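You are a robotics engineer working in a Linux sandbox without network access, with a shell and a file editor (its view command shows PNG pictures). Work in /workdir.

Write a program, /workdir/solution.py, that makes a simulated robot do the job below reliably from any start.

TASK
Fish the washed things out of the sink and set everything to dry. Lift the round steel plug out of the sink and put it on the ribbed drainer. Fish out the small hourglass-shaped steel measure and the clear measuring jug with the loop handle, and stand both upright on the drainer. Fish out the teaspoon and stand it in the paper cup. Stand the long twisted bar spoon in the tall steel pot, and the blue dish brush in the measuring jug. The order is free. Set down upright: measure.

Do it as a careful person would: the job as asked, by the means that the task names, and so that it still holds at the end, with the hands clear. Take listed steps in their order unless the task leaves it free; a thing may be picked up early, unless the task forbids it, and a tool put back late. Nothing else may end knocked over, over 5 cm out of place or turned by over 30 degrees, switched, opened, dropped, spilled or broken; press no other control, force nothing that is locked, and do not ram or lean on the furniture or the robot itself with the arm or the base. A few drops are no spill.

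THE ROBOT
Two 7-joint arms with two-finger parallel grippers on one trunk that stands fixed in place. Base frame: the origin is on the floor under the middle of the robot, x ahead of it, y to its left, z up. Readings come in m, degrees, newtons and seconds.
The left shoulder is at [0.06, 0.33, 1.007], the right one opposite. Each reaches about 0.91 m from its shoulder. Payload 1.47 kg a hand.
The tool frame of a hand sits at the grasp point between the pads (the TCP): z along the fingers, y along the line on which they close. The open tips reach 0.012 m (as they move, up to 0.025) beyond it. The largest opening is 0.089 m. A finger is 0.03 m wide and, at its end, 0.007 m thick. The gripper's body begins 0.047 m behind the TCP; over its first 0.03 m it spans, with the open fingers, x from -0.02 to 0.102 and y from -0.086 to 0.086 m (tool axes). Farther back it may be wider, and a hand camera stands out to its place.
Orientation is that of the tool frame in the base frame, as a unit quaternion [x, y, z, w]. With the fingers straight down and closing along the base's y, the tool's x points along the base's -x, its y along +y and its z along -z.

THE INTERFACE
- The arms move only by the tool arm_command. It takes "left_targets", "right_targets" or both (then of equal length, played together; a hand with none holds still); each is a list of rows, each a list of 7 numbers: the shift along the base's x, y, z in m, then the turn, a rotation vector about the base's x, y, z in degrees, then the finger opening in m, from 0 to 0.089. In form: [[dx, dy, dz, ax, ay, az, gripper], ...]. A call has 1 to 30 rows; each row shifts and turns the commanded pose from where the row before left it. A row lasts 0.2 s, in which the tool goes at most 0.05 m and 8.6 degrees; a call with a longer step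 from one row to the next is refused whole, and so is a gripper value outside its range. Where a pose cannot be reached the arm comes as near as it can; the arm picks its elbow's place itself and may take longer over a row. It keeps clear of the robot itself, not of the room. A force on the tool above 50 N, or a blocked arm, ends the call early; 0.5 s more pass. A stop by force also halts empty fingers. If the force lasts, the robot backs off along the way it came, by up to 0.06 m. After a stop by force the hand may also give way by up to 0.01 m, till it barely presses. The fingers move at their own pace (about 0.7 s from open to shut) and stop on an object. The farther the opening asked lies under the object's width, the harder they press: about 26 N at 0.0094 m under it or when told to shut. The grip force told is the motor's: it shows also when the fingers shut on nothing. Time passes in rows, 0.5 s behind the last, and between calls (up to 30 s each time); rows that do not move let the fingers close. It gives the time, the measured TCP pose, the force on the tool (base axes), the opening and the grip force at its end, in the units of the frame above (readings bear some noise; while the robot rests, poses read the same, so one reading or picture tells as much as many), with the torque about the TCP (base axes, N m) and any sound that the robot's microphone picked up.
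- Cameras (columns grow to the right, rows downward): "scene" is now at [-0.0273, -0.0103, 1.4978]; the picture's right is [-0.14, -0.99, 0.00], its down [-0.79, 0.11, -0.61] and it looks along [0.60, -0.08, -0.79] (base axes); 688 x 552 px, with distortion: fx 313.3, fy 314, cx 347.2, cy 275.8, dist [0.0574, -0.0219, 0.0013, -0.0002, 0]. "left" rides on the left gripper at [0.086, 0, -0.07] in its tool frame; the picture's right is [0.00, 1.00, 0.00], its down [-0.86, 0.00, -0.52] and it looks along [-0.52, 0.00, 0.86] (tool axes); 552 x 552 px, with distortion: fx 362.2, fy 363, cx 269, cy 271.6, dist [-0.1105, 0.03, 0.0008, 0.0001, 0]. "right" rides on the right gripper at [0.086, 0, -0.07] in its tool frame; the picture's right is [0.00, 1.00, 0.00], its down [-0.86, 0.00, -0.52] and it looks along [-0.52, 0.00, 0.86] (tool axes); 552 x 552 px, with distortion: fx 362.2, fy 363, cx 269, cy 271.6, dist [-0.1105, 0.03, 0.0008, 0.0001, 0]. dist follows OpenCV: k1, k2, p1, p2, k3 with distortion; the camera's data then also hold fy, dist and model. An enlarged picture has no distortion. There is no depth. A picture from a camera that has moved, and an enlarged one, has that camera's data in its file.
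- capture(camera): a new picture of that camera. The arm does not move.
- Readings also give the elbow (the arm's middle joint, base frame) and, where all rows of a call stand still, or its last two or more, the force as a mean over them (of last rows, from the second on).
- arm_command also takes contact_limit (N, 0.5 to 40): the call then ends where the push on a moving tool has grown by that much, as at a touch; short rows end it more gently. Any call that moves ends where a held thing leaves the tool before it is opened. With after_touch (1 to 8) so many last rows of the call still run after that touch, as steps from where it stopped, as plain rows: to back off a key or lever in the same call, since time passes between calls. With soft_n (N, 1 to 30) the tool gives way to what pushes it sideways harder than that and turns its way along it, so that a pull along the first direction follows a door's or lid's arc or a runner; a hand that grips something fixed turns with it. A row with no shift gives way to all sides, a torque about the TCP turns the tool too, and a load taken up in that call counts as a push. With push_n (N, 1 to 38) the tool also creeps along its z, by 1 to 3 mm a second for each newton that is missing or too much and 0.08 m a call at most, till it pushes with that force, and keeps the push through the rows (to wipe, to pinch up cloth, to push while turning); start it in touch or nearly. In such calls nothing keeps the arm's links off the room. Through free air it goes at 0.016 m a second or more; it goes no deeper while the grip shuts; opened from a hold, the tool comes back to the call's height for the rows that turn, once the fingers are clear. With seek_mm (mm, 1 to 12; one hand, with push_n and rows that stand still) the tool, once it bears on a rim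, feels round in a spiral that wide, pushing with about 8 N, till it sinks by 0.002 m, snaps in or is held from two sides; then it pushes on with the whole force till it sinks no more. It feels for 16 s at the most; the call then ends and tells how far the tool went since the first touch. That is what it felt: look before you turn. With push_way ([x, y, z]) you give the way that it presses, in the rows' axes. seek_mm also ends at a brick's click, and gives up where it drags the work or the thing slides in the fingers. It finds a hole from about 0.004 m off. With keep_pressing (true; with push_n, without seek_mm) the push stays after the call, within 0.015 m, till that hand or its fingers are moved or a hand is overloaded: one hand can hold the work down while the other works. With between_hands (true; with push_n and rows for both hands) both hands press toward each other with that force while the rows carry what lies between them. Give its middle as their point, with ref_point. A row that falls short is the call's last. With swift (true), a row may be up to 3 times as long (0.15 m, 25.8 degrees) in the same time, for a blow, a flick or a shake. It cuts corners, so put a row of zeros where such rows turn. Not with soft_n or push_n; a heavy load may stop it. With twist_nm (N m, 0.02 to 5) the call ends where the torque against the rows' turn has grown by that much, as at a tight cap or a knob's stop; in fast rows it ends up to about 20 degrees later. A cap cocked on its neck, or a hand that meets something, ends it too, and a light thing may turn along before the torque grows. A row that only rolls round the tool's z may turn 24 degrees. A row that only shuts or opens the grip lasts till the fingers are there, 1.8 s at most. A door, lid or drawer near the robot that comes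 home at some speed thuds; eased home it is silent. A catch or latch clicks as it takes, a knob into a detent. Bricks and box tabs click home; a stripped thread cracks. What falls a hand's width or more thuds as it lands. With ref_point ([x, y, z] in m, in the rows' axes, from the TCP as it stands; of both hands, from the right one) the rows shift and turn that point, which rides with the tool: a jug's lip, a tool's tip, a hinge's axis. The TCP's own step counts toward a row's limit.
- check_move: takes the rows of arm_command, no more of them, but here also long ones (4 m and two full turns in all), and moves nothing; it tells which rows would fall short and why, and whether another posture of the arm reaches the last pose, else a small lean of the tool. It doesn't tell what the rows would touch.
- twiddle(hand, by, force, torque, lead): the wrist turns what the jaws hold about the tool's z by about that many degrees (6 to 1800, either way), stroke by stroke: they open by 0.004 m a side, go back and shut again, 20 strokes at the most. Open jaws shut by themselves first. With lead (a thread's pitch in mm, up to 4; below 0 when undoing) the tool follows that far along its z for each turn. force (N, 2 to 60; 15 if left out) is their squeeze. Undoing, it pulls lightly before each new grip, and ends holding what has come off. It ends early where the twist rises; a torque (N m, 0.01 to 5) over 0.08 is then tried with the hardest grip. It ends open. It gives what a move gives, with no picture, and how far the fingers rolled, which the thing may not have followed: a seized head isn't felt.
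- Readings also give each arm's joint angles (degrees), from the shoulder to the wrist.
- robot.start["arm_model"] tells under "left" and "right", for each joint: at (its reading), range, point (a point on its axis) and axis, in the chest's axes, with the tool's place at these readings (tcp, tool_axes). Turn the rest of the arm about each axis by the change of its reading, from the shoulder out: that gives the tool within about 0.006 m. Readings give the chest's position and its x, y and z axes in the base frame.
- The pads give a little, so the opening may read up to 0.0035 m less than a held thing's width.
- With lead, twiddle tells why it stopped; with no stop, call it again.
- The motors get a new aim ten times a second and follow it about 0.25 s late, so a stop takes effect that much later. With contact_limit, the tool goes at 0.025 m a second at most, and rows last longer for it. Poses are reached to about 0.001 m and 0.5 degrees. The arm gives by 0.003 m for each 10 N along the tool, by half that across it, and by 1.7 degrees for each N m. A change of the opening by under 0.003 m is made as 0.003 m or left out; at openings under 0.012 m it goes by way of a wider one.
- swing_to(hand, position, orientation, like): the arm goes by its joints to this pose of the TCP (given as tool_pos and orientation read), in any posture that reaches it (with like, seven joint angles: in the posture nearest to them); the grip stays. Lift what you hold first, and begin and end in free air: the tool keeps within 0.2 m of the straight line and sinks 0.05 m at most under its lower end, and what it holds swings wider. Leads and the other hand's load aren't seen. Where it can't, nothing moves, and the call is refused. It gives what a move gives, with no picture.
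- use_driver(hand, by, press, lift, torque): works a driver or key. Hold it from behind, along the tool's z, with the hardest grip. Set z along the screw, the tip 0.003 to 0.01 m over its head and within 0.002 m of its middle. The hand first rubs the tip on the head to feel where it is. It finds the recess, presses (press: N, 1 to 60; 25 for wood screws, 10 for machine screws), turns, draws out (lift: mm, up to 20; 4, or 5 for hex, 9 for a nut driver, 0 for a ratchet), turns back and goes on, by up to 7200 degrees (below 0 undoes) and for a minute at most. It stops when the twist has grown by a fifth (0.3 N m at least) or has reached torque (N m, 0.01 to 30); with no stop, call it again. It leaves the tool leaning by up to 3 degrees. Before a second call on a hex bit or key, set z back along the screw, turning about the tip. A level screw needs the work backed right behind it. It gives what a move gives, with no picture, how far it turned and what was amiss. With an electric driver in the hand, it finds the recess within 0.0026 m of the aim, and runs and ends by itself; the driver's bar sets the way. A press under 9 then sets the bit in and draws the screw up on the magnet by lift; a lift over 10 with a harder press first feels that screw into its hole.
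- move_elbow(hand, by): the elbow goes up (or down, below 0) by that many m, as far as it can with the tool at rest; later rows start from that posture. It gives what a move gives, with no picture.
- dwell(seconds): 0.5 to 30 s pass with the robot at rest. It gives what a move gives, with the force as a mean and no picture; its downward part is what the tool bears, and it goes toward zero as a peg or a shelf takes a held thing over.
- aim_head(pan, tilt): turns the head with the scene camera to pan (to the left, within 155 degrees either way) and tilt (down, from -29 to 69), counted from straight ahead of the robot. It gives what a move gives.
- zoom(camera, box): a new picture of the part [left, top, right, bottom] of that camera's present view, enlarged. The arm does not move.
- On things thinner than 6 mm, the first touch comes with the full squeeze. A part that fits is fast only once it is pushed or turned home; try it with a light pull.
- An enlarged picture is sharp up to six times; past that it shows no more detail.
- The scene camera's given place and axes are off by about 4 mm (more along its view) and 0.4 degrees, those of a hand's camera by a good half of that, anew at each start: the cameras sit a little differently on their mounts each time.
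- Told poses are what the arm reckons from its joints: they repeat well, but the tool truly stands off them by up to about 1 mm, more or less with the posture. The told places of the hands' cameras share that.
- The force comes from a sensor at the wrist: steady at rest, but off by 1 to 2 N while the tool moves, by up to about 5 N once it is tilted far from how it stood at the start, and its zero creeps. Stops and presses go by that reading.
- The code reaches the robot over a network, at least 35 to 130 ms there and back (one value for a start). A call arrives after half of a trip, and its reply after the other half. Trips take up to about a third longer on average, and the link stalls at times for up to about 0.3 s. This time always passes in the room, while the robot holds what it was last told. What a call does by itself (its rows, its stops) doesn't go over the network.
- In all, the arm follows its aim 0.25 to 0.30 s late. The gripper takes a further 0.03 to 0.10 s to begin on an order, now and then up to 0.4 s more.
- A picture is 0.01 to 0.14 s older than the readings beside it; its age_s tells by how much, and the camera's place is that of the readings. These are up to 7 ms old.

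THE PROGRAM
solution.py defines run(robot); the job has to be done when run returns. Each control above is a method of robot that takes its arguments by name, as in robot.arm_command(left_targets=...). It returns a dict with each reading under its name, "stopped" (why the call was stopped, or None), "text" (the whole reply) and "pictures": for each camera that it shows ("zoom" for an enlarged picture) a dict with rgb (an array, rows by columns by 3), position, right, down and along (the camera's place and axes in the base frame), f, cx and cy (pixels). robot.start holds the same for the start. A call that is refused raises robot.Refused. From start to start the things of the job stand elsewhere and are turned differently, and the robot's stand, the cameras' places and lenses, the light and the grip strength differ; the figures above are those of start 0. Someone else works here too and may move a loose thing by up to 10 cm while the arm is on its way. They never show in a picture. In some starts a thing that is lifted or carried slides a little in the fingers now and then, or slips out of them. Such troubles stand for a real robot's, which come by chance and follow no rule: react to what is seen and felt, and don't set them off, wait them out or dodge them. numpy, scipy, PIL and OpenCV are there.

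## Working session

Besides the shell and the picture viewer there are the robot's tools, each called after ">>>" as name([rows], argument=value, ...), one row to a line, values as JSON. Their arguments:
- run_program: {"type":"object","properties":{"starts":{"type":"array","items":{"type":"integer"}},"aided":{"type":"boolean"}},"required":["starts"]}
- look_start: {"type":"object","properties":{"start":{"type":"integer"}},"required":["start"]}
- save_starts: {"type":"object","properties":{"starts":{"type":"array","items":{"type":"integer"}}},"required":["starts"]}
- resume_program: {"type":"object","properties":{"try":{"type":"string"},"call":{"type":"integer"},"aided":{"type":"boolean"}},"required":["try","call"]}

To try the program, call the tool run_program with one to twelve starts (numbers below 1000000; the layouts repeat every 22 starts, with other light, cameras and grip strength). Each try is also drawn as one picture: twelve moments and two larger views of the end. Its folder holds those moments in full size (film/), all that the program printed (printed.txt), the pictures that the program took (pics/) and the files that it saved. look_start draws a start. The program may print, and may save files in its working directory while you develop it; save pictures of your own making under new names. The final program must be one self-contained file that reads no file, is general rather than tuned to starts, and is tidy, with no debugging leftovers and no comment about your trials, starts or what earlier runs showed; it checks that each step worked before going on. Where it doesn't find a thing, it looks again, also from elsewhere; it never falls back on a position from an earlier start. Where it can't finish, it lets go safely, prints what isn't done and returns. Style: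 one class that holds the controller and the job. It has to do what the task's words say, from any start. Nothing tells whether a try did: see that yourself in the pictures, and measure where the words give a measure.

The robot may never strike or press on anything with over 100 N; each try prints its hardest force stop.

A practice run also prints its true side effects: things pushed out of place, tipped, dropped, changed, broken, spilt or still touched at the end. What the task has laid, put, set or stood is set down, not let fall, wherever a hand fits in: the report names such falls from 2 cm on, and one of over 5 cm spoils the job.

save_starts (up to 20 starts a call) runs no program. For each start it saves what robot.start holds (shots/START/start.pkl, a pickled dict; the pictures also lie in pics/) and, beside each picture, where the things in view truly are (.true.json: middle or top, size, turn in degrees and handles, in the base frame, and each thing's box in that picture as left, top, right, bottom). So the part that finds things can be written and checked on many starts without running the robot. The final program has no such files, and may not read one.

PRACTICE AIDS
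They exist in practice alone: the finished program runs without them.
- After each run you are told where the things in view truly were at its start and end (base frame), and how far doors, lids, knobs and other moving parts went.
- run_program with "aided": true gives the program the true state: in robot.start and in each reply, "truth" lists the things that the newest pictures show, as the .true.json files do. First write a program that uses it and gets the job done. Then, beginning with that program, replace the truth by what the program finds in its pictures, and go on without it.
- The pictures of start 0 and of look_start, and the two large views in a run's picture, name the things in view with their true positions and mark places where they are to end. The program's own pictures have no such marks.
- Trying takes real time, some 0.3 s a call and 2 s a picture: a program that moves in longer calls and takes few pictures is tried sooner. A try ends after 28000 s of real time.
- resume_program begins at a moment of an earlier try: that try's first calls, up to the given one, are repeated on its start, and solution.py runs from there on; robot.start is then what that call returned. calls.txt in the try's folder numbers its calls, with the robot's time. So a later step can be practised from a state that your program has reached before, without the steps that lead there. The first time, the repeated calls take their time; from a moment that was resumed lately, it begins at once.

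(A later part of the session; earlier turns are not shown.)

```bash
cd /workdir; cat src/a_*.py src/b_*.py src/c_*.py
```

```text
"""Fish the washed things out of the sink and set everything to dry.

The things are found by matching the edges of simple shape models in pictures from
several places. Grips, set-down places and arm paths are planned against a clearance
model of the robot, the sink and the things. Every step is checked by eye and by touch.
"""
from collections import Counter, namedtuple
from itertools import product
from types import SimpleNamespace

import cv2
import numpy as np
from scipy.spatial.transform import Rotation

HANDS = ('left', 'right')
CAMERAS = ('scene', *HANDS)
X, Y, Z = np.eye(3)
DOWN = np.diag([1.0, -1, -1])
OPEN = 0.089

# The sink unit, in its own frame: the origin lies under the middle of the drainer.
FLOOR, DRAINER, DECK = 0.617, 0.895, 0.906
BASIN_MIDDLE, BASIN_HALF = np.array([-0.025, -0.523]), np.array([0.229, 0.247])
DRAIN = np.array([0.0055, -0.523])
DRAINER_HALF = np.array([0.255, 0.23])
RIBS = np.linspace(-0.2206, 0.182, 10)
UNIT_MIDDLE, UNIT_HALF = np.array([0, -0.27]), np.array([0.305, 0.546])
FRONT, BACK = -0.308, 0.295
TAP = [((0.265, 0, 0.9), (0.265, 0, 1.06), 0.025, 0.025), ((0.265, 0, 1.06), (0.265, 0, 1.095), 0.04, 0.04),
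       ((0.265, 0, 1.02), (0.145, 0, 1.02), 0.022, 0.022), ((0.157, 0, 0.975), (0.157, 0, 1.02), 0.015, 0.015)]
TAPS = [(np.add(a, (0, y, 0)), np.add(b, (0, y, 0)), ra, rb) for y in (-0.433, -0.613) for a, b, ra, rb in TAP]

# Balls that cover the right arm with all joints at zero: link, place from the shoulder, radius.
ARM_BALLS = np.array([
    (0, 0, 0, -0.2, 0.065), (0, 0, 0, -0.1, 0.06), (0, 0, 0, 0, 0.06),
    (1, 0, 0.05, 0, 0.06), (1, 0, 0.04, 0.06, 0.06), (1, 0, 0.02, 0.12, 0.06),
    (2, 0, 0, 0.18, 0.058), (2, 0.026, 0.02, 0.24, 0.06), (2, 0.052, 0.03, 0.293, 0.058),
    (3, 0.052, -0.06, 0.293, 0.058), (3, -0.01, -0.02, 0.33, 0.058), (3, -0.025, 0, 0.38, 0.05),
    (3, -0.025, 0, 0.42, 0.048), (3, -0.025, 0, 0.46, 0.048),
    (4, -0.025, -0.008, 0.495, 0.046), (4, -0.025, -0.035, 0.535, 0.045), (4, -0.025, -0.048, 0.585, 0.043),
    (4, -0.025, -0.052, 0.636, 0.044),
    (5, -0.025, 0, 0.636, 0.046), (5, -0.025, 0.038, 0.636, 0.046), (5, -0.063, 0.015, 0.645, 0.048),
    (5, -0.101, 0, 0.625, 0.046), (5, -0.101, 0, 0.66, 0.043), (5, -0.101, 0, 0.695, 0.043)])
# Balls that cover the gripper's body and its camera, in the tool frame: place, radius.
BODY_BALLS = np.array(
    [(0, 0, -0.165, 0.041), (0, 0.045, -0.165, 0.014), (0, -0.045, -0.165, 0.014),
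     (0.093, 0, -0.082, 0.02), (0.068, 0, -0.1, 0.011), (0.048, 0, -0.114, 0.011)]
    + [(0, y * s, z, r) for s in (-1, 1) for y, z, r in
       ((0.011, -0.063, 0.023), (0.034, -0.061, 0.021), (0.024, -0.09, 0.031), (0.012, -0.125, 0.038))]
    + [(-0.043, y, z, 0.016) for y in (-0.01, 0.01) for z in (-0.089, -0.108)])
HEAD_BALLS = np.array([(-0.07, 0, 1.5, 0.11)] + [(-0.1, 0, z, 0.05) for z in np.arange(0.8, 1.45, 0.08)])
CAMERA_PLACE = np.array([0.086, 0, -0.07])
CAMERA_AXES = np.array([[0, 1, 0], [-0.8556, 0, -0.5176], [-0.5176, 0, 0.8556]]).T
PARKED = np.radians([-35, -30, 0, 85, 0, 110, 0])

# The things as cut cones (two ends, two radii). Each stands or lies on z = 0; x points to its bowl, head or handle.
SHAPES = {
    'plug': [((0, 0, 0), (0, 0, 0.011), 0.034, 0.034), ((0, 0, 0.011), (0, 0, 0.027), 0.009, 0.009)],
    'measure': [((0, 0, 0), (0, 0, 0.036), 0.0185, 0.009), ((0, 0, 0.036), (0, 0, 0.088), 0.009, 0.0213)],
    'jug': [((0, 0, 0), (0, 0, 0.145), 0.048, 0.057), ((0.093, 0, 0.035), (0.095, 0, 0.125), 0.011, 0.011),
            ((0.06, 0, 0.135), (0.09, 0, 0.131), 0.009, 0.009), ((-0.052, 0, 0.115), (-0.06, 0, 0.138), 0.004, 0.01)],
    'cup': [((0, 0, 0), (0, 0, 0.112), 0.03, 0.044)],
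    'pot': [((0, 0, 0), (0, 0, 0.13), 0.041, 0.041)],
    'teaspoon': [((-0.066, 0, 0.002), (0.025, 0, 0.011), 0.0045, 0.003),
                 ((0.037, 0, 0.008), (0.057, 0, 0.008), 0.012, 0.012)],
    'bar spoon': [((-0.128, 0, 0.0035), (0.11, 0, 0.0035), 0.003, 0.003),
                  ((0.118, 0, 0.0035), (0.135, 0, 0.0035), 0.011, 0.011),
                  ((-0.138, 0, 0.0035), (-0.132, 0, 0.0035), 0.008, 0.008)],
    'brush': [((-0.112, 0, 0.007), (-0.05, 0, 0.013), 0.01, 0.011), ((-0.05, 0, 0.013), (0.05, 0, 0.032), 0.011, 0.008),
              ((0.05, 0, 0.032), (0.085, 0, 0.031), 0.008, 0.009), ((0.1, 0, 0), (0.101, 0, 0.035), 0.025, 0.021)],
}
HOLLOWS = {'jug': [((0, 0, 0.004), (0, 0, 0.29), 0.045, 0.0635)],
           'cup': [((0, 0, 0.005), (0, 0, 0.224), 0.029, 0.054)],
           'pot': [((0, 0, 0.004), (0, 0, 0.26), 0.039, 0.039)]}
# How a thing may lie after a fall: turns about z, x and y in degrees, and the height of its origin.
FALLEN = {'jug': ((-22, 86.4, 0, 0.05), (202, 86.4, 0, 0.05)), 'measure': ((0, 88.2, 0, 0.0185), (0, 180, 0, 0.088)),
          'plug': ((0, 139, 0, 0.027),), 'teaspoon': ((0, 180, -3, 0.014),),
          'brush': ((0, 140, -6, 0.029), (0, 180, -8, 0.032), (0, 220, -6, 0.029))}
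HOLDER = {'teaspoon': 'cup', 'bar spoon': 'pot', 'brush': 'jug'}
CONTENT = {holder: name for name, holder in HOLDER.items()}
ORDER = ('jug', 'measure', 'plug', 'teaspoon', 'brush', 'bar spoon')
# Where along its x a long thing may be gripped, and how wide the fingers open for it.
HANDLES = {'teaspoon': (-0.038, -0.03), 'bar spoon': (-0.045, -0.07), 'brush': (-0.07, -0.085)}
APPROACH_OPENING = {'jug': 0.04, 'measure': 0.075, 'plug': 0.05, 'teaspoon': 0.032, 'bar spoon': 0.032, 'brush': 0.05}
GRIP_WIDTH = {'jug': 0.003, 'measure': 0.042, 'plug': 0.018, 'teaspoon': 0.008, 'bar spoon': 0.005, 'brush': 0.022}
BOWLS = {'teaspoon': 0.047, 'bar spoon': 0.124}
ROUND, OPAQUE = ('plug', 'measure', 'cup', 'pot'), ('cup', 'pot')

# Scores from which a thing counts as found anew, or as showing where it is expected.
NOMASK=set()
FOUND, SHOWN = 0.62, 0.4
# How far (m) a thing may shift and turn in the fingers.
IN_FINGERS = np.array([0.008, 0.001, 0.011, 0, 0.016, 0])
# How far the hands' cameras lean off the vertical in each round of a search.
SURVEY_WAYS = (((0, 0.32), (0, -0.32)), ((-0.35, 0), (0.1, 0)), ((-0.25, 0.5), (-0.25, -0.5)))

Move = namedtuple('Move', 'cost name aim hand before grip places')


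def turn(vector):
    """Rotation matrices for rotation vectors of any leading shape."""
    vector = np.asarray(vector, float)
    return Rotation.from_rotvec(vector.reshape(-1, 3)).as_matrix().reshape(vector.shape[:-1] + (3, 3))


def about(axis, degrees):
    return turn(np.radians(degrees)[..., None] * axis)


def frame(axes=np.eye(3), place=np.zeros(3)):
    """Poses as 4 x 4 matrices."""
    axes, place = np.asarray(axes, float), np.asarray(place, float)
    out = np.zeros(np.broadcast_shapes(axes.shape[:-2], place.shape[:-1]) + (4, 4))
    out[..., :3, :3], out[..., :3, 3], out[..., 3, 3] = axes, place, 1
    return out


def nudge(rows):
    """Poses for rows of a shift and a rotation vector."""
    return frame(turn(rows[..., 3:]), rows[..., :3])


def shifted(poses, shift):
    return frame(poses[..., :3, :3], poses[..., :3, 3] + shift)


def carry(poses, points):
    """Points (m, 3) as placed by each of the poses: (..., m, 3)."""
    return points @ np.swapaxes(poses[..., :3, :3], -1, -2) + poses[..., None, :3, 3]


def gap(start, end):
    """Shifts and rotation vectors that lead from poses to poses."""
    swing = end[..., :3, :3] @ np.swapaxes(start[..., :3, :3], -1, -2)
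    spin = Rotation.from_quat(quaternions(swing.reshape(-1, 3, 3))).as_rotvec()
    return end[..., :3, 3] - start[..., :3, 3], spin.reshape(swing.shape[:-1])


def quaternions(m):
    """Unnormalised quaternions of rotation matrices, cheaper than scipy's checked conversion."""
    trace = np.trace(m, axis1=1, axis2=2)
    k = np.empty((len(m), 4, 4))
    k[:, :3, :3] = m + m.transpose(0, 2, 1) + (1 - trace)[:, None, None] * np.eye(3)
    k[:, 3, :3] = k[:, :3, 3] = m[:, [2, 0, 1], [1, 2, 0]] - m[:, [1, 2, 0], [2, 0, 1]]
    k[:, 3, 3] = 1 + trace
    return k[np.arange(len(m)), np.argmax(np.diagonal(k, axis1=1, axis2=2), 1)]


def norm(v):
    return np.sqrt(np.einsum('...i,...i', v, v))


def unit(v):
    return v / np.maximum(norm(v), 1e-9)[..., None]


def grid(*ranges):
    """All combinations of the values, as one flat array per range."""
    return [g.ravel() for g in np.meshgrid(*ranges, indexing='ij')]


def cheapest(cost, count=None):
    """Indices of the least finite costs, least first."""
    order = np.argsort(cost)[:count]
    return order[np.isfinite(cost[order])]


def corner(a, b):
    """Signed distance to the region where both signed distances are negative."""
    return np.hypot(np.maximum(a, 0), np.maximum(b, 0)) + np.minimum(np.maximum(a, b), 0)


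def outside_box(xy, half, rounding):
    return corner(np.abs(xy[..., 0]) - half[0] + rounding, np.abs(xy[..., 1]) - half[1] + rounding) - rounding


def cone_distance(points, cones):
    """Signed distance from points to solid cut cones, each given by its two ends and their radii."""
    best = np.full(points.shape[:-1], np.inf)
    for a, b, ra, rb in cones:
        axis = np.subtract(b, a)
        length, offset = norm(axis), points - a
        along = offset @ (axis / length)
        radial = np.sqrt(np.maximum(np.einsum('...i,...i', offset, offset) - along ** 2, 0))
        radius = ra + (rb - ra) * np.clip(along / length, 0, 1)
        best = np.minimum(best, corner(radial - radius, np.abs(along - length / 2) - length / 2))
    return best


def ring(axis, count):
    """Unit vectors all round an axis."""
    u = unit(np.cross(axis, X if abs(axis[0]) < 0.7 else Z))
    angle = np.linspace(0, 2 * np.pi, count, endpoint=False)[:, None]
    return np.cos(angle) * u + np.sin(angle) * np.cross(axis, u)


def cone_balls(cones):
    """Balls (place, radius) that cover cones: a chain for a thin one, hoops for a wide one."""
    balls = []
    for a, b, ra, rb in cones:
        axis = np.subtract(b, a)
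        for t in np.linspace(0, 1, 2 + int(norm(axis) / 0.03)):
            middle, radius = a + t * axis, ra + t * (rb - ra)
            if max(ra, rb) < 0.016:
                balls.append((*middle, radius))
            else:
                balls += [(*p, 0.003) for p in middle + (radius - 0.003) * ring(unit(axis), 6 + int(radius / 0.012))]
    return np.array(balls)


def finger_reach(opening):
    """How far the finger tips stand beyond the TCP."""
    return np.sqrt(0.0547 ** 2 - (opening / 2 - 0.0085) ** 2) - 0.0292


def finger_balls(opening):
    tip, half = finger_reach(opening), opening / 2
    pads = [(x, half + r, tip - back, r) for x in (-0.01, 0.01) for back, r in ((0.005, 0.005), (0.018, 0.008))]
    links = [(0, half + 0.011, tip - 0.042, 0.015), (0, 0.043 + 0.72 * half, -0.045 - 0.5 * half, 0.013)]
    return np.array([(x, y * s, z, r) for x, y, z, r in pads + links for s in (-1, 1)])


def ball_gaps(a, ra, b, rb):
    """Least gap between two sets of balls, for each entry of the leading axis."""
    square = (a * a).sum(-1)[..., :, None] + (b * b).sum(-1)[..., None, :] - 2 * a @ np.swapaxes(b, -1, -2)
    return (np.sqrt(np.maximum(square, 0)) - ra[:, None] - rb).min((-1, -2))
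```

```bash
cd /workdir; cat src/d_*.py
```

```text
def strand(points, radii, count, thick=1.0, glitter=False):
    """Samples along a line: place, direction, offset, flare, thickness, and whether glitter is due instead of an edge.

    With radii the line is the axis of a body, round or flattened, and the samples lie on both sides of its outline.
    """
    table = np.column_stack([np.array(points, float), np.broadcast_to(radii, len(points))])
    run = np.concatenate([[0], np.cumsum(norm(np.diff(table[:, :3], axis=0)))])
    knots = np.column_stack([np.interp(np.linspace(0, run[-1], 2 * count + 1), run, column) for column in table.T])
    middle, step = knots[1::2], np.diff(knots[::2], axis=0)
    sides = [np.column_stack([middle[:, :3], unit(step[:, :3]), side * middle[:, 3], step[:, 3] / norm(step[:, :3]),
                              np.tile((thick, glitter), (count, 1))]) for side in ((1, -1) if np.any(radii) else (1,))]
    return np.vstack(sides)


def hoop(middle, radius, count, straight=(0, 0), spout=0.0, glitter=False):
    """Samples round a level ellipse, which may have a spout, or straight sides that make it a rounded box."""
    angle = np.radians(np.arange(1, 362, 2))[:, None]
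    way = np.hstack([np.cos(angle), np.sin(angle)])
    points = way * (radius + spout * np.exp(-((angle - np.pi) / 0.3) ** 2)) + np.sign(way) * straight
    return strand(np.hstack([points, 0 * angle]) + middle, 0, count, glitter=glitter)


def upright(heights, radii, count):
    return strand([(0, 0, z) for z in heights], radii, count)


def knob(middle, radius):
    return np.vstack([strand([middle - 1e-4 * way, middle + 1e-4 * way], radius, 1) for way in (*ring(Z, 12)[:6], Z)])


def model(*parts):
    """All samples of a thing, and a table that gives the means over its parts."""
    sizes = [len(part) for part in parts]
    return np.vstack(parts), np.repeat(np.diag(1 / np.array(sizes)), sizes, 0)


BALLS = {name: cone_balls(cones) for name, cones in SHAPES.items()}
RESTS = {name: [frame(Rotation.from_euler('zxy', turns, degrees=True).as_matrix(), height * Z)
                for *turns, height in ((0, 0, 0, 0), *FALLEN.get(name, ()))] for name in SHAPES}
# What each thing shows in a picture, part by part.
HANDLE_PARTS = {
    'teaspoon': (np.r_[strand([(-0.066, 0, 0.0025), (-0.03, 0, 0.005)], (0.0045, 0.004), 4, 0.4),
                       hoop((-0.065, 0, 0.0025), 0.0045, 6)[2:4]],
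                 strand([(-0.03, 0, 0.005), (0.005, 0, 0.012), (0.022, 0, 0.013)], (0.004, 0.002, 0.0015), 6, 0.6)),
    'bar spoon': (hoop((-0.136, 0, 0.005), (0.0085, 0.0075), 10),
                  *np.split(strand([(-0.125, 0, 0.0035), (0.105, 0, 0.0035)], 0, 30, glitter=True), 3)),
    'brush': (hoop((-0.1175, 0, 0.008), 0.01, 12)[3:9],
              strand([(-0.11, 0, 0.008), (-0.06, 0, 0.012), (-0.015, 0, 0.02)], (0.011, 0.0115, 0.01), 8, 0.6),
              strand([(-0.015, 0, 0.02), (0.03, 0, 0.033), (0.075, 0, 0.035)], (0.01, 0.006, 0.0085), 8, 0.7)),
}
MODELS = {
    'sink': model(np.vstack([strand([(x, -0.195, 0.892), (x, 0.205, 0.892)], 0, 6) for x in RIBS + 0.004]),
                  hoop((-0.001, -0.0005, 0.895), 0.0295, 60, (0.2275, 0.203)),
                  hoop((-0.028, -0.52, 0.8995), 0.052, 60, (0.188, 0.205)),
                  np.r_[hoop((-0.023, -0.521, 0.6195), 0.038, 60, (0.186, 0.204)), hoop((*DRAIN, 0.616), 0.046, 20)]),
    'plug': model(np.r_[hoop((0, 0, 0.005), 0.0335, 24), hoop((0, 0, 0.0085), 0.027, 18)], knob((0, 0, 0.0195), 0.0095)),
    'measure': model(np.r_[hoop((0, 0, 0.0885), 0.0212, 24), hoop((0, 0, 0.001), 0.019, 10),
                           upright((0, 0.036, 0.0885), (0.019, 0.009, 0.0212), 7)]),
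    'jug': model(hoop((0, 0, 0.146), 0.0595, 36, spout=0.0115),
                 np.r_[hoop((0, 0, 0.002), 0.0495, 20), upright((0, 0.146), (0.0495, 0.0595), 6)],
                 strand([(0.06, 0, 0.135), (0.091, 0, 0.131), (0.096, 0, 0.12), (0.0935, 0, 0.04)], 0.0105, 12, 0.42)),
    'cup': model(np.r_[hoop((0, 0, 0.113), 0.045, 32), upright((0, 0.105), (0.03, 0.0425), 6), hoop((0, 0, 0.002), 0.03, 8)]),
    'pot': model(np.r_[hoop((0, 0, 0.1305), 0.041, 32), upright((0, 0.13), 0.0405, 6), hoop((0, 0, 0), 0.04, 8)]),
    'teaspoon': model(*np.split(hoop((0.047, 0, 0.0105), (0.0225, 0.014), 18), 3), *HANDLE_PARTS['teaspoon']),
    'bar spoon': model(hoop((0.124, 0, 0.0075), (0.019, 0.0125), 18), *HANDLE_PARTS['bar spoon']),
    'brush': model(hoop((0.0965, 0, 0.034), 0.0195, 14), *HANDLE_PARTS['brush']),
    'fallen plug': model(*np.split(hoop((0, 0, 0.002), 0.0338, 30), 3), hoop((0, 0, 0.0095), 0.0045, 8)),
    'fallen measure': model(hoop((0, 0, 0.0885), 0.0212, 20)[:10], hoop((0, 0, 0.0005), 0.0185, 20)[:10],
                            upright((0, 0.036), (0.0185, 0.009), 4), upright((0.036, 0.0885), (0.009, 0.0212), 6)),
    'fallen brush': model(hoop((0.1, 0, 0.008), 0.013, 8, glitter=True), *HANDLE_PARTS['brush']),
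    **{name + ' handle': model(*parts) for name, parts in HANDLE_PARTS.items()},
}
SPAN = {name: norm(edges[:, :3]).max() for name, (edges, _) in MODELS.items()}
# The support that a thing in plain sight usually gets.
USUAL = {'sink': 0.4, 'plug': 0.42, 'measure': 0.55, 'jug': 0.33, 'cup': 0.5, 'pot': 0.5, 'teaspoon': 0.5,
         'bar spoon': 0.42, 'brush': 0.47, 'fallen plug': 0.45, 'fallen measure': 0.4, 'fallen brush': 0.47,
         'teaspoon handle': 0.5, 'bar spoon handle': 0.32, 'brush handle': 0.47}


def looks(name, pose):
    """The model of what a thing at a pose shows from above."""
    return 'fallen ' + name if pose[2, 2] < 0.5 and 'fallen ' + name in MODELS else name


def blur(picture, sigma):
    return cv2.GaussianBlur(picture, (0, 0), sigma)


def edge_field(rgb, seen):
    """Edges of a picture as doubled-angle vectors, and its glitter, both hardly depending on the contrast."""
    picture = cv2.resize(rgb, seen.shape[1::-1], interpolation=cv2.INTER_AREA).astype(np.float32)
    picture = blur(255 * (picture / 255) ** 0.6, 0.5)
    gx, gy = cv2.Scharr(picture, -1, 1, 0) / 32, cv2.Scharr(picture, -1, 0, 1) / 32
    tensor = np.dstack([(gx * gx - gy * gy).mean(2), (2 * gx * gy).mean(2), (gx * gx + gy * gy).mean(2)])
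    grain, tensor = np.median(blur(tensor[..., 2], 0.6)), tensor * seen ** 2
    fine, coarse = blur(tensor, 0.6), blur(tensor, 1.1)
    level = blur(tensor, 2.5)[..., 2:] + KK[0] * grain + 0.2
    glitter = coarse[..., 2:] - norm(coarse[..., :2])[..., None]
    return np.dstack([2 * fine[..., :2] / (level + fine[..., 2:]), 4 * glitter / (level + coarse[..., 2:])]) * seen
KK=[7,0]

def spread_field(view, distance, play):
    """A view's edge field, spread by a play (m) at a distance, with a layer for what is in sight; and its scale."""
    pixel = max(distance, 0.05) / view.f
    shrink = 2 ** int(np.clip(np.log2(0.001 / pixel) + 0.5, 0, 2))
    spread = round(2 * np.log2(max(play / pixel / shrink, 0.7)))
    if shrink not in view.fields:
        seen = cv2.resize(view.seen, None, fx=1 / shrink, fy=1 / shrink, interpolation=cv2.INTER_AREA)[..., None]
        view.fields[shrink] = edge_field(view.rgb, seen), seen
    if (shrink, spread) not in view.fields:
        (edges, seen), sigma = view.fields[shrink], 2 ** (spread / 2)
        edges = (blur(edges, sigma) - 0.8 * blur(edges, 2 * sigma + 4)) * np.hypot(1, sigma / 2)
        view.fields[shrink, spread] = np.dstack([edges, seen]).astype(np.float32)
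    return view.fields[shrink, spread], shrink


def project(view, points):
    local = (points - view.pose[:3, 3]) @ view.pose[:3, :3]
    return local[..., :2] / np.maximum(local[..., 2:], 0.01) * view.f + view.centre


def covered(view, points, otherwise):
    """A mask of the hull of points in a view; all of one value if they reach behind the camera."""
    if ((points - view.pose[:3, 3]) @ view.pose[:3, 2]).min() < 0.03:
        return np.full_like(view.seen, otherwise)
    return cv2.fillConvexPoly(0 * view.seen, cv2.convexHull(np.round(project(view, points)).astype(np.int32)), 1)


def masked(view, mask):
    return SimpleNamespace(**{**vars(view), 'seen': view.seen * mask, 'fields': {}})


def past_wall(view, name, pose, margin):
    """A mask of what a view shows beside a holder or through its opening, with a margin round its wall."""
    base, top, narrow, wide = SHAPES[name][0]
    rings = [carry(pose, end + radius * ring(Z, 24)) for end, radius in
             ((base - margin * Z, narrow + margin), (top, wide + margin), (top, wide - margin))]
    return 1 - covered(view, np.vstack(rings[:2]), 0) * (1 - covered(view, rings[2], 1))


def outline(samples, poses):
    """Place and direction of each sample of a model at poses in a camera's frame, and how squarely it faces it."""
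    local, samples = poses[:, :3].transpose(1, 0, 2).astype(np.float32), samples.T.astype(np.float32)
    place, way = local[..., :3] @ samples[:3] + local[..., 3:], local[..., :3] @ samples[3:6]
    offset, flare, thick = samples[6:9]
    sight = place / np.sqrt((place * place).sum(0))
    facing = (way * sight).sum(0)
    square = np.sqrt(np.maximum(1 - facing * facing, 1e-4))
    if not offset.any():
        return place, way, square
    towards = np.clip(flare * facing / square, -1, 1)
    sideways = np.sqrt(1 - towards * towards)
    outwards = (np.cross(way, sight, axis=0) * np.sign(offset) * sideways + (sight - way * facing) * towards) / square
    flattened = np.sqrt(thick ** 2 + (1 - thick ** 2) * (outwards * local[..., 1:2]).sum(0) ** 2)
    return place + outwards * np.abs(offset) * flattened, way + outwards * flare, square * sideways


def support(view, samples, poses, play):
    """How well a view shows each sample of a model at each pose, and how well it could."""
    place, way, weight = outline(samples, np.linalg.inv(view.pose) @ poses)
    field, shrink = spread_field(view, norm(place[:, len(poses) // 2].mean(1)), play)
    spot = place[:2] / np.maximum(place[2], 0.001)
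    du, dv = way[:2] - spot * way[2]
    columns, rows = (spot * np.float32(view.f) + np.float32(view.centre + 0.5)[:, None, None]) / shrink - 0.5
    found = cv2.remap(field, columns, rows, cv2.INTER_LINEAR)
    along = (found[..., 0] * (dv * dv - du * du) - found[..., 1] * 2 * du * dv) / (du * du + dv * dv + 1e-9)
    return np.where(samples[:, 9], found[..., 2], along) * weight, found[..., 3] * weight


def agreement(parts):
    """One figure for the support of all parts, which a missing part pulls down."""
    return np.exp(np.log(np.logaddexp(30 * parts, 1) / 30).mean(-1))


def likeness(views, name, poses, play):
    """How well the views show a thing at each pose: about 1 where it is, and a third or less elsewhere."""
    (samples, parts), flat, scores = MODELS[name], poses.reshape(-1, 4, 4), []
    for batch in np.array_split(flat, 1 + len(flat) // 3000):
        found, seen = (np.array([support(view, samples, batch, play) for view in views]) @ parts).swapaxes(0, 1)
        if KK[1]: found = np.tanh(found / (KK[1] * seen + 1e-6)) * KK[1] * seen
        found, seen = found.sum(0), seen.sum(0)
        scores.append(agreement((found + 0.04) / (seen + 0.4)))
    return np.concatenate(scores).reshape(poses.shape[:-2]) / USUAL[name]


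def scan(views, name, attitudes, middle, half, step):
    """The likeliest poses for a thing in one of the attitudes, anywhere on a level field round a pose."""
    xs, ys = (np.arange(-h, h, step) for h in half)
    kinds = (1, 0, 0, 0, 0, 1, 0), (0.707, 0.707, 0, 0, 0, 1, 0), (1, 0, 0, 0, 0, 1, 1)
    probes = np.array([(x, 0, 0, *kind) for kind in kinds for x in xs])
    (samples, parts), pad, layers, scores = MODELS[name], int((SPAN[name] + 0.07) / step), {}, []

    def layer(height):
        if height not in layers:
            found, seen = np.sum([support(view, probes, middle @ frame(place=ys[:, None] * Y + height * Z), step)
                                  for view in views], 0)
            layers[height] = [np.pad(channel, pad) for channel in np.split(found / (seen + 0.5), 3, 1)]
        return layers[height]

    outlines, directions, _ = outline(samples, shifted(attitudes, -10 * Z))
    for places, ways in zip(outlines.transpose(1, 2, 0) + 10 * Z, unit(directions.transpose(1, 2, 0))):
        a, b, level = ways[:, 0], ways[:, 1], np.abs(ways[:, 2]) < 0.6
        blends = np.where(samples[:, 9:], Z, np.column_stack([a * a - b * b, 2 * a * b, 0 * a]))
        maps = np.zeros((parts.shape[1], len(ys), len(xs)), np.float32)
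        for (x, y, z), blend, share in zip(places[level], blends[level], parts[level] / (parts[level].sum(0) + 1e-9)):
            column, row = pad + round(x / step), pad + round(y / step)
            for channel, factor in zip(layer(round(z / 0.008) * 0.008), np.float32(blend * share.max())):
                if factor:
                    maps[share.argmax()] += factor * channel[row:row + len(ys), column:column + len(xs)]
        scores.append(agreement(np.moveaxis(maps, 0, -1)))
    best, choice = np.max(scores, 0), np.argmax(scores, 0)
    row, column = np.nonzero(best == cv2.dilate(best, np.ones((5, 5))))
    top = cheapest(-best[row, column], 150)
    row, column = row[top], column[top]
    return middle @ frame(place=np.column_stack([xs[column], ys[row], 0 * row])) @ attitudes[choice[row, column]]


def climb(score, rows, spread, rounds, random):
    """Moves rows of parameters uphill on a score, by random trials that draw in from the given spread."""
    count = 8 * rows.shape[1]
    for step in range(rounds):
        trials = random.normal(0, spread * 0.25 ** (step / rounds), (len(rows), count // 2, rows.shape[1]))
        trials = rows[:, None] + np.concatenate([trials, -trials], 1)
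        order = np.argsort(-score(trials), axis=1)[:, :count // 6]
        rows = np.take_along_axis(trials, order[..., None], 1).mean(1)
    return rows


def levers(name):
    """What turns a row of six lengths into a shift and a rotation vector that move a thing about that far."""
    return np.array([1, 1, 1, *[1 / SPAN[name]] * 3])


def fit(views, name, poses, freedom, random, pivot=None, count=24):
    """The likeliest of the poses and their scores, each bettered within the freedom about a pivot or its own place."""
    poses = poses[cheapest(-likeness(views, name, poses, 0.003), count)]
    pivots = frame(place=poses[:, :3, 3]) if pivot is None else np.tile(pivot, (len(poses), 1, 1))
    held, basis = np.linalg.inv(pivots) @ poses, np.diag(levers(name))[np.flatnonzero(freedom)]

    def placed(trials):
        return pivots[:, None] @ nudge(trials @ basis) @ held[:, None]

    rows = np.zeros((len(poses), len(basis)))
    for play in (0.003, 0.0012):
        rows = climb(lambda trials: likeness(views, name, placed(trials), play), rows, 0.9 * play, 1 + len(basis), random)
    poses = placed(rows[:, None])[:, 0]
    return poses, likeness(views, name, poses, 0.0012)


def displacement(name, poses, pose):
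    """How far the parts of a thing at the poses lie from where they do at one pose."""
    ends = np.array([end for cone in SHAPES[name] for end in cone[:2]], float)
    return norm(carry(poses, ends) - carry(pose, ends)).max(-1)


def level_freedom(name, pose):
    """How a thing can be told to shift and turn on a level: a round one that stands has no heading."""
    return np.array([1, 1, 0, 0, 0, name not in ROUND or abs(pose[2, 2]) < 0.95])


def follow(views, name, believed, spread, random, pivot=None):
    """Fits a thing round where it is believed to be, and leaves that place only for a clearly better one."""
    hinge = frame(place=believed[:3, 3]) if pivot is None else pivot
    starts = hinge @ nudge(random.normal(0, spread, (2000, 6)) * levers(name)) @ np.linalg.inv(hinge) @ believed
    poses, scores = (np.concatenate(parts) for parts in
                     zip(*(fit(views, name, some, spread, random, hinge, 12) for some in (believed[None], starts))))
    best = np.argmax(scores * (0.7 + 0.3 * np.exp(-(displacement(name, poses, believed) / 0.005) ** 2)))
    return poses[best], scores[best]


def overlap(name, pose, other, theirs):
    """Whether two things at these poses would reach into each other."""
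    relative = np.linalg.inv(theirs) @ pose
    return min(cone_distance(carry(relative, BALLS[name][:, :3]), SHAPES[other]).min(),
               cone_distance(carry(np.linalg.inv(relative), BALLS[other][:, :3]), SHAPES[name]).min()) < -0.003
```

```bash
cd /workdir; cat src/e_*.py src/f_*.py
```

```text
class SinkJob:
    """The controller of the robot and the job that it does. A step that goes wrong raises RuntimeError."""

    def __init__(self, robot):
        self.robot = robot
        self.state = robot.start
        self.random = np.random.default_rng(1)
        self.arms = {hand: self.arm_model(hand) for hand in HANDS}
        self.opening = {hand: OPEN for hand in HANDS}
        self.load = {hand: None for hand in HANDS}
        self.way_back = {hand: None for hand in HANDS}
        self.mounts = {camera: frame() for camera in CAMERAS}
        self.head = self.sink = self.move = None
        self.looked_over = False
        self.things, self.unsure, self.trusted = {}, set(SHAPES), set()
        self.tries, self.laid_aside = Counter(), Counter()

    # ---------------------------------------------------------------- readings

    def call(self, control, **arguments):
        try:
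            reply = getattr(self.robot, control)(**arguments)
        except self.robot.Refused as refusal:
            raise RuntimeError(f'{control} was refused: {refusal}') from refusal
        self.state = {**self.state, **reply}
        return reply

    def joints(self, hand):
        return np.radians(self.state[hand + '_joint angles'])

    def tool(self, hand):
        return frame(Rotation.from_quat(self.state[hand + '_orientation']).as_matrix(), self.state[hand + '_tool_pos'])

    def width(self, hand):
        return self.state[hand + '_grip_width']

    def short_of(self, hand, goal):
        return norm((goal - self.tool(hand))[:3, 3])

    def held(self):
        return next((load[0] for load in self.load.values() if load), None)

    # -------------------------------------------------------------- kinematics

    def arm_model(self, hand):
        """Joint axes, tool pose and covering balls of an arm with all joints at zero."""
        told = self.state['arm_model'][hand]
        chest = frame(np.transpose(self.state['chest axes']), self.state['chest position'])
        arm = {'point': carry(chest, np.array(told['point'])), 'axis': unit(np.array(told['axis']) @ chest[:3, :3].T)}
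        links = self.link_poses(arm, -np.radians([told['at']]))[0]
        axes = Rotation.from_matrix(np.transpose(told['tool_axes'])).as_matrix()
        arm = {'point': carry(links, arm['point'])[range(7), range(7)],
               'axis': np.einsum('jab,jb->ja', links[:, :3, :3], arm['axis']),
               'tool': links[6] @ chest @ frame(axes, told['tcp']), 'range': np.radians(told['range']).T}
        arm['side'] = np.sign(arm['axis'][0, 2])
        arm['balls'] = arm['point'][0] + ARM_BALLS[:, 1:4] * (1, arm['side'], 1)
        return arm

    @staticmethod
    def link_poses(arm, q):
        cross = np.cross(np.eye(3), arm['axis'][:, None])
        axes = np.eye(3) + np.sin(q)[..., None, None] * cross + (1 - np.cos(q))[..., None, None] * (cross @ cross)
        links = frame(axes, arm['point'] - np.einsum('njab,jb->nja', axes, arm['point']))
        for j in range(1, 7):
            links[:, j] = links[:, j - 1] @ links[:, j]
        return links

    def tool_at(self, hand, q):
        return self.link_poses(self.arms[hand], np.atleast_2d(q))[:, 6] @ self.arms[hand]['tool']

    def solve(self, hand, goals, q, rounds, ease=np.ones(7)):
        """Damped least-squares steps from postures q towards tool poses; gives postures and whether they do."""
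        arm, scale = self.arms[hand], np.array([1, 1, 1, 0.3, 0.3, 0.3])
        low, high = arm['range']
        for step in range(rounds + 1):
            links = self.link_poses(arm, q)
            tools = links[:, 6] @ arm['tool']
            miss = np.concatenate(gap(tools, goals), 1) * scale
            if step == rounds:
                break
            axes = np.einsum('njab,jb->nja', links[:, :, :3, :3], arm['axis'])
            points = np.einsum('njab,jb->nja', links[:, :, :3, :3], arm['point']) + links[:, :, :3, 3]
            rates = np.concatenate([np.cross(axes, tools[:, None, :3, 3] - points), axes], 2) * scale * ease[:, None]
            normal = rates.transpose(0, 2, 1) @ rates + (2e-5 + 0.05 * norm(miss) ** 2)[:, None, None] * np.eye(6)
            change = (rates @ np.linalg.solve(normal, miss[..., None]))[..., 0] * ease
            q = q + change * np.minimum(1, 0.6 / np.maximum(np.abs(change).max(1, keepdims=True), 1e-9))
            q[:, 1::2] = np.clip(q[:, 1::2], low[1::2], high[1::2])
            q[:, ::2] = (q[:, ::2] + np.pi) % (2 * np.pi) - np.pi
        within = np.all((q > low + 0.2) & (q < high - 0.2), 1) & (q[:, 3] > 0.4)
        return q, within & (norm(miss) < 0.001)

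    def wrists(self, hand, tools):
        """About where the wrist stands from the shoulder at these tool poses."""
        return tools[:, :3, 3] - 0.247 * tools[:, :3, 2] - self.arms[hand]['point'][0]

    def postures(self, hand, goals):
        """Postures that reach the tool poses, elbow up or to a side, with the index of the pose for each."""
        arm, wrist = self.arms[hand], self.wrists(hand, goals)
        index, elbow = grid(np.flatnonzero(norm(wrist) < 0.72), (0, -0.7, 0.7))
        bearing = arm['side'] * np.arctan2(wrist[index, 1], wrist[index, 0])
        q = np.tile(np.radians([0, 15, 0, 85, 0, 60, 0.0]), (len(index), 1))
        q[:, 0], q[:, 2] = bearing - elbow, elbow
        if not len(index):
            return q, index
        q, good = self.solve(hand, goals[index], q, 16, np.array([1, 1, 0.3, 1, 1, 1, 1]))
        good &= np.abs(q[:, 0]) < 1.9
        return q[good], index[good]

    @staticmethod
    def strain(q):
        """How awkward postures are: twisted, stretched or near the ends of the joints."""
        beyond = np.maximum(np.abs(np.degrees(q) - (0, 0, 0, 92, 0, 70, 0)) - (70, 70, 45, 48, 80, 60, 125), 0)
        return ((beyond / (40, 30, 60, 20, 60, 40, 30)) ** 2).sum(1) + 0.1 * q[:, 2] ** 2 + 0.05 * q[:, 4] ** 2

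    # --------------------------------------------------------------- clearance

    def room_distance(self, points):
        """Distance from points to the sink unit, the wall, the taps and whatever stands beside the unit."""
        if self.sink is None:
            return np.minimum(corner(0.16 - points[..., 0], points[..., 2] - 1.06), 0.72 - points[..., 0])
        p = (points - self.sink[:3, 3]) @ self.sink[:3, :3]
        x, y, z = p[..., 0], p[..., 1], p[..., 2]
        slope = 0.02 * np.clip(z - FLOOR, 0, DECK - FLOOR)
        in_basin = np.maximum(slope - outside_box(p[..., :2] - BASIN_MIDDLE, BASIN_HALF, 0.05), 0)
        on_drainer = np.maximum(0.006 - outside_box(p[..., :2], DRAINER_HALF, 0.02), 0)
        deck = corner(np.where(x < FRONT, FRONT - x, in_basin + on_drainer - 1e-3), z - DECK)
        deck = np.where((in_basin + on_drainer > 0) | (x < FRONT), deck, z - DECK)
        ground = np.where(x < FRONT, np.inf, z - np.where(in_basin > 0, FLOOR, DRAINER))
        beside = corner(np.maximum(0.62 - np.abs(y + 0.25), FRONT + 0.1 - x), z - 1.2)
        counter = corner(np.maximum(y + 0.81, FRONT - 0.1 - x), z - 0.94)
        return np.minimum.reduce([deck, ground, beside, counter, BACK - x, cone_distance(p, TAPS)])

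    def robot_balls(self, hand, q, opening=None, load=None):
        """Balls of the arm, the gripper's body, the fingers and a load, in this order."""
        arm = self.arms[hand]
        links = self.link_poses(arm, np.atleast_2d(q))
        own = links[:, ARM_BALLS[:, 0].astype(int)]
        places = np.einsum('nmab,mb->nma', own[..., :3, :3], arm['balls']) + own[..., :3, 3]
        tools = links[:, 6] @ arm['tool']
        riding = np.vstack([BODY_BALLS, finger_balls(self.opening[hand] if opening is None else opening)])
        places, radii = [places, carry(tools, riding[:, :3])], [ARM_BALLS[:, 4], riding[:, 3]]
        if load:
            places.append(carry(tools @ load[1], BALLS[load[0]][:, :3]))
            radii.append(BALLS[load[0]][:, 3])
        return np.concatenate(places, 1), np.concatenate(radii)

    def clearance(self, hand, q, opening=None, load=None, near=None, alone=False):
        """The least gap to anything in each posture; a load also has to stay over the sink unit.

        With near (a thing's name, or True) the working end, which is the load or else the
        fingers, may touch that thing and the ground. With alone, the other arm is left out.
        """
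        places, radii = self.robot_balls(hand, q, opening, load)
        body, fingers = len(ARM_BALLS), len(ARM_BALLS) + len(BODY_BALLS)
        free_end = len(radii) - len(BALLS[load[0]]) if load else fingers
        raised = places.copy()
        if near:
            raised[:, fingers:, 2] += 0.03
        if self.sink is not None and not self.things:
            raised[..., 2] -= 0.16
        least = (self.room_distance(raised[:, 6:]) - radii[6:]).min(1)
        if load:
            weight = carry(np.linalg.inv(self.sink), places[:, free_end:].mean(1))
            least = np.minimum(least, -0.01 - outside_box(weight[:, :2] - UNIT_MIDDLE, UNIT_HALF, 0))
        for name, pose in self.things.items():
            if name not in (load and load[0], self.held()):
                reach = slice(4, free_end if name == near else None)
                local = (places[:, reach] - pose[:3, 3]) @ pose[:3, :3]
                distance = cone_distance(local, SHAPES[name])
                if name in HOLLOWS:
                    distance = np.maximum(distance, -cone_distance(local, HOLLOWS[name]))
                least = np.minimum(least, (distance - radii[reach]).min(1))
        selves = [ball_gaps(places[:, body:], radii[body:], places[:, :16], radii[:16]) + 0.01,
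                  ball_gaps(places[:, 18:body], radii[18:body], places[:, :8], radii[:8]),
                  ball_gaps(places[:, 6:], radii[6:], HEAD_BALLS[:, :3], HEAD_BALLS[:, 3])]
        other = self.other(hand)
        other_places, other_radii = self.robot_balls(other, PARKED if alone else self.joints(other),
                                                     load=self.load[other])
        selves.append(ball_gaps(places[:, 6:], radii[6:], other_places, other_radii) - 0.02)
        return np.minimum.reduce([least] + selves)

    @staticmethod
    def other(hand):
        return HANDS[1 - HANDS.index(hand)]

    def along_line(self, hand, q, goals, **how):
        """Follows straight tool paths from postures q; gives the end postures and the least gap on each."""
        start = self.tool_at(hand, q)
        shift, spin = gap(start, goals)
        steps = 1 + int(max(norm(shift).max() / 0.025, norm(spin).max() / 0.12))
        least = np.full(len(q), np.inf)
        for t in np.arange(1, steps + 1) / steps:
            before = q
            q, good = self.solve(hand, frame(turn(spin * t) @ start[:, :3, :3], start[:, :3, 3] + shift * t), q, 3)
            good &= np.abs(q - before).max(1) < 0.35
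            least = np.minimum(least, np.where(good, self.clearance(hand, q, **how), -1))
        return q, least

    # ------------------------------------------------------------------ motion

    def route(self, hand, start, goal, margin):
        """Postures that lead from start to goal with the margin kept: two random trees, then short cuts."""
        load = self.load[hand]
        ends = np.array([start, goal])
        at_ends = self.clearance(hand, ends, load=load) - 0.002
        lever = np.array([0.7, 0.7, 0.5, 0.6, 0.3, 0.35, 0.2])

        def free_part(a, b):
            q = a + (b - a) * np.linspace(0, 1, 2 + int(np.abs(b - a) @ lever / 0.025))[1:, None]
            need = np.minimum(margin, (at_ends + 0.08 * norm((q[:, None] - ends) * lever)).min(1))
            return q[np.cumprod(self.clearance(hand, q, load=load) >= need).astype(bool)], len(q)

        def free(a, b):
            part, whole = free_part(a, b)
            return len(part) == whole

        def grow(tree, target):
            parent = np.argmin(norm((np.array([node for node, _ in tree]) - target) * lever))
            part, whole = free_part(tree[parent][0], target)
            if len(part) == whole or len(part) > 2:
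                tree.append((part[-1 if len(part) == whole else -2], parent))
            return len(part) == whole

        def branch(tree):
            nodes, index = [], len(tree) - 1
            while index is not None:
                nodes.append(tree[index][0])
                index = tree[index][1]
            return nodes

        if free(start, goal):
            return [goal]
        trees = [(start, None)], [(goal, None)]
        low, high = self.arms[hand]['range']
        for count in range(400):
            target = start + (goal - start) * self.random.random() + self.random.normal(0, 0.25 + count / 600, 7)
            target[[1, 3]] -= 0.2 * self.random.random(2)
            target = np.clip(target, np.maximum(low + 0.25, (-2, -2, -2, 0.4, -3, -3, -3)), high - 0.25)
            grow(trees[count % 2], target)
            if grow(trees[1 - count % 2], trees[count % 2][-1][0]):
                break
        else:
            return None
        path = branch(trees[0])[::-1] + branch(trees[1])[1:]
        for _ in range(3):
            path = [q for a, b in zip(path, path[1:]) for q in np.linspace(a, b, 4, endpoint=False)] + [goal]
            kept = [0]
            while kept[-1] < len(path) - 1:
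                kept.append(next((j for j in range(len(path) - 1, kept[-1] + 1, -1) if free(path[kept[-1]], path[j])),
                                 kept[-1] + 1))
            path = [path[j] for j in kept]
        return path[1:]

    def swing(self, hand, goal):
        """Takes the arm through free air to a posture."""
        path = next(filter(None, (self.route(hand, self.joints(hand), goal, margin)
                                  for margin in (0.045, 0.028, 0.015))), None)
        if path is None:
            raise RuntimeError(f'no free way for the {hand} arm')
        while path:
            if self.swing_leg(hand, path[0]):
                path.pop(0)

    def swing_leg(self, hand, goal):
        """Swings as far towards a posture as the tool's way stays nearly straight; tells if it is there."""
        start = self.joints(hand)
        for parts in (1, 2, 3, 5, 8):
            q = np.linspace(start, start + (goal - start) / parts, 12)
            tools = self.tool_at(hand, q)
            way = tools[:, :3, 3]
            winding = norm(way - np.linspace(way[0], way[-1], 12)).max() > 0.08
            sinking = way[:, 2].min() < min(way[0, 2], way[-1, 2]) - 0.025
            whirling = self.load[hand] and np.abs(q[-1] - start).max() > 1.35
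            if parts < 8 and (winding or sinking or whirling):
                continue
            try:
                reply = self.robot.swing_to(hand=hand, position=way[-1].tolist(), like=np.degrees(q[-1]).tolist(),
                                            orientation=Rotation.from_matrix(tools[-1, :3, :3]).as_quat().tolist())
            except self.robot.Refused:
                continue
            self.state = {**self.state, **reply}
            if reply['stopped']:
                raise RuntimeError(f"the {hand} arm stopped: {reply['stopped']}")
            return parts == 1
        raise RuntimeError(f'the {hand} arm will not swing there')

    def glide(self, hand, goal, step=0.025, touch=None):
        """Moves the tool straight to a pose; with touch (newtons) it stops at a contact and tells so."""
        shift, spin = gap(self.tool(hand), goal)
        count = 1 + int(max(norm(shift) / step, norm(spin) / 0.08))
        row = [*map(float, shift / count), *map(float, np.degrees(spin) / count), self.opening[hand]]
        for first in range(0, count, 30):
            rows = {hand + '_targets': [row] * min(30, count - first)}
            reply = self.call('arm_command', **rows, **({'contact_limit': touch} if touch else {}))
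            if reply['stopped']:
                if touch and 'as much as was asked' in reply['stopped']:
                    return True
                raise RuntimeError(f"the {hand} arm stopped: {reply['stopped']}")
        if self.short_of(hand, goal) > 0.008:
            raise RuntimeError(f'the {hand} arm fell short')
        return False

    def set_fingers(self, hand, opening):
        self.opening[hand] = float(opening)
        self.call('arm_command', **{hand + '_targets': [[0, 0, 0, 0, 0, 0, self.opening[hand]]] * 2})

    def park(self, hand):
        if norm(self.tool(hand)[:3, 3] - self.tool_at(hand, PARKED)[0, :3, 3]) > 0.02:
            self.swing(hand, PARKED)

    # ----------------------------------------------------------------- looking

    def blocked(self, eye, points, balls):
        """Whether the balls hide each of the points from an eye."""
        places, radii = balls
        rays = points - eye
        along = np.clip((rays @ (places - eye).T) / (rays * rays).sum(1)[:, None], 0, 1)
        return (norm(eye + along[..., None] * rays[:, None] - places) < radii).any(1)

    def vantage(self, target, distance, way, hands=HANDS):
        """Takes a free hand to where its camera sees the target from about that distance and way."""
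        lean, bearing, roll, share = grid((0, 14, 28), range(0, 360, 60), range(0, 360, 45), (1, 0.8))
        keep = (lean > 0) | (bearing == 0)
        lean, bearing, roll, share = lean[keep], bearing[keep], roll[keep], share[keep]
        base = Rotation.align_vectors([-unit(np.array(way, float))], [Z])[0].as_matrix()
        sight = base @ about(Z, bearing) @ about(Y, lean) @ about(Z, roll - bearing)
        eyes = target - (distance * share)[:, None] * sight[:, :, 2]
        axes = sight @ about(X, np.array(-7.0)) @ CAMERA_AXES.T
        goals = frame(axes, eyes - axes @ CAMERA_PLACE)
        rays = eyes[:, None] + (target - eyes)[:, None] * np.linspace(0, 0.85, 12)[:, None]
        price = (lean / 20) ** 2 + 4 * (1 - share) + 150 * np.maximum(0.03 - self.room_distance(rays)[:, :9].min(1), 0)
        for name, pose in self.things.items():
            if norm((pose[:3, 3] - target)[:2]) > 0.03:
                price += 3 * (cone_distance((rays - pose[:3, 3]) @ pose[:3, :3], SHAPES[name]).min(1) < 0.02)
        options = []
        for hand in hands:
            q, index = self.postures(hand, goals)
            if self.load[hand] or not len(q):
                continue
            other = self.other(hand)
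            room = self.clearance(hand, q, OPEN, alone=not self.load[other])
            cost = price[index] + self.strain(q) + 0.25 * norm(q - self.joints(hand)) + 40 * np.maximum(0.06 - room, 0)
            if self.load[other]:
                places, radii = self.robot_balls(other, self.joints(other))
                count = len(ARM_BALLS) + len(BODY_BALLS)
                cost += 5 * self.blocked(target, eyes[index], (places[0, :count], radii[:count] + 0.01))
            options += [(cost[i], hand, q[i]) for i in np.argsort(cost + 100 * (room < 0.03))[:3] if room[i] >= 0.03]
        for _, hand, q in sorted(options, key=lambda option: option[0]):
            try:
                if not self.load[self.other(hand)]:
                    self.park(self.other(hand))
                if self.opening[hand] < OPEN:
                    self.set_fingers(hand, OPEN)
                self.swing(hand, q)
                return hand
            except RuntimeError as setback:
                print('looking from elsewhere:', setback)
        return None
```

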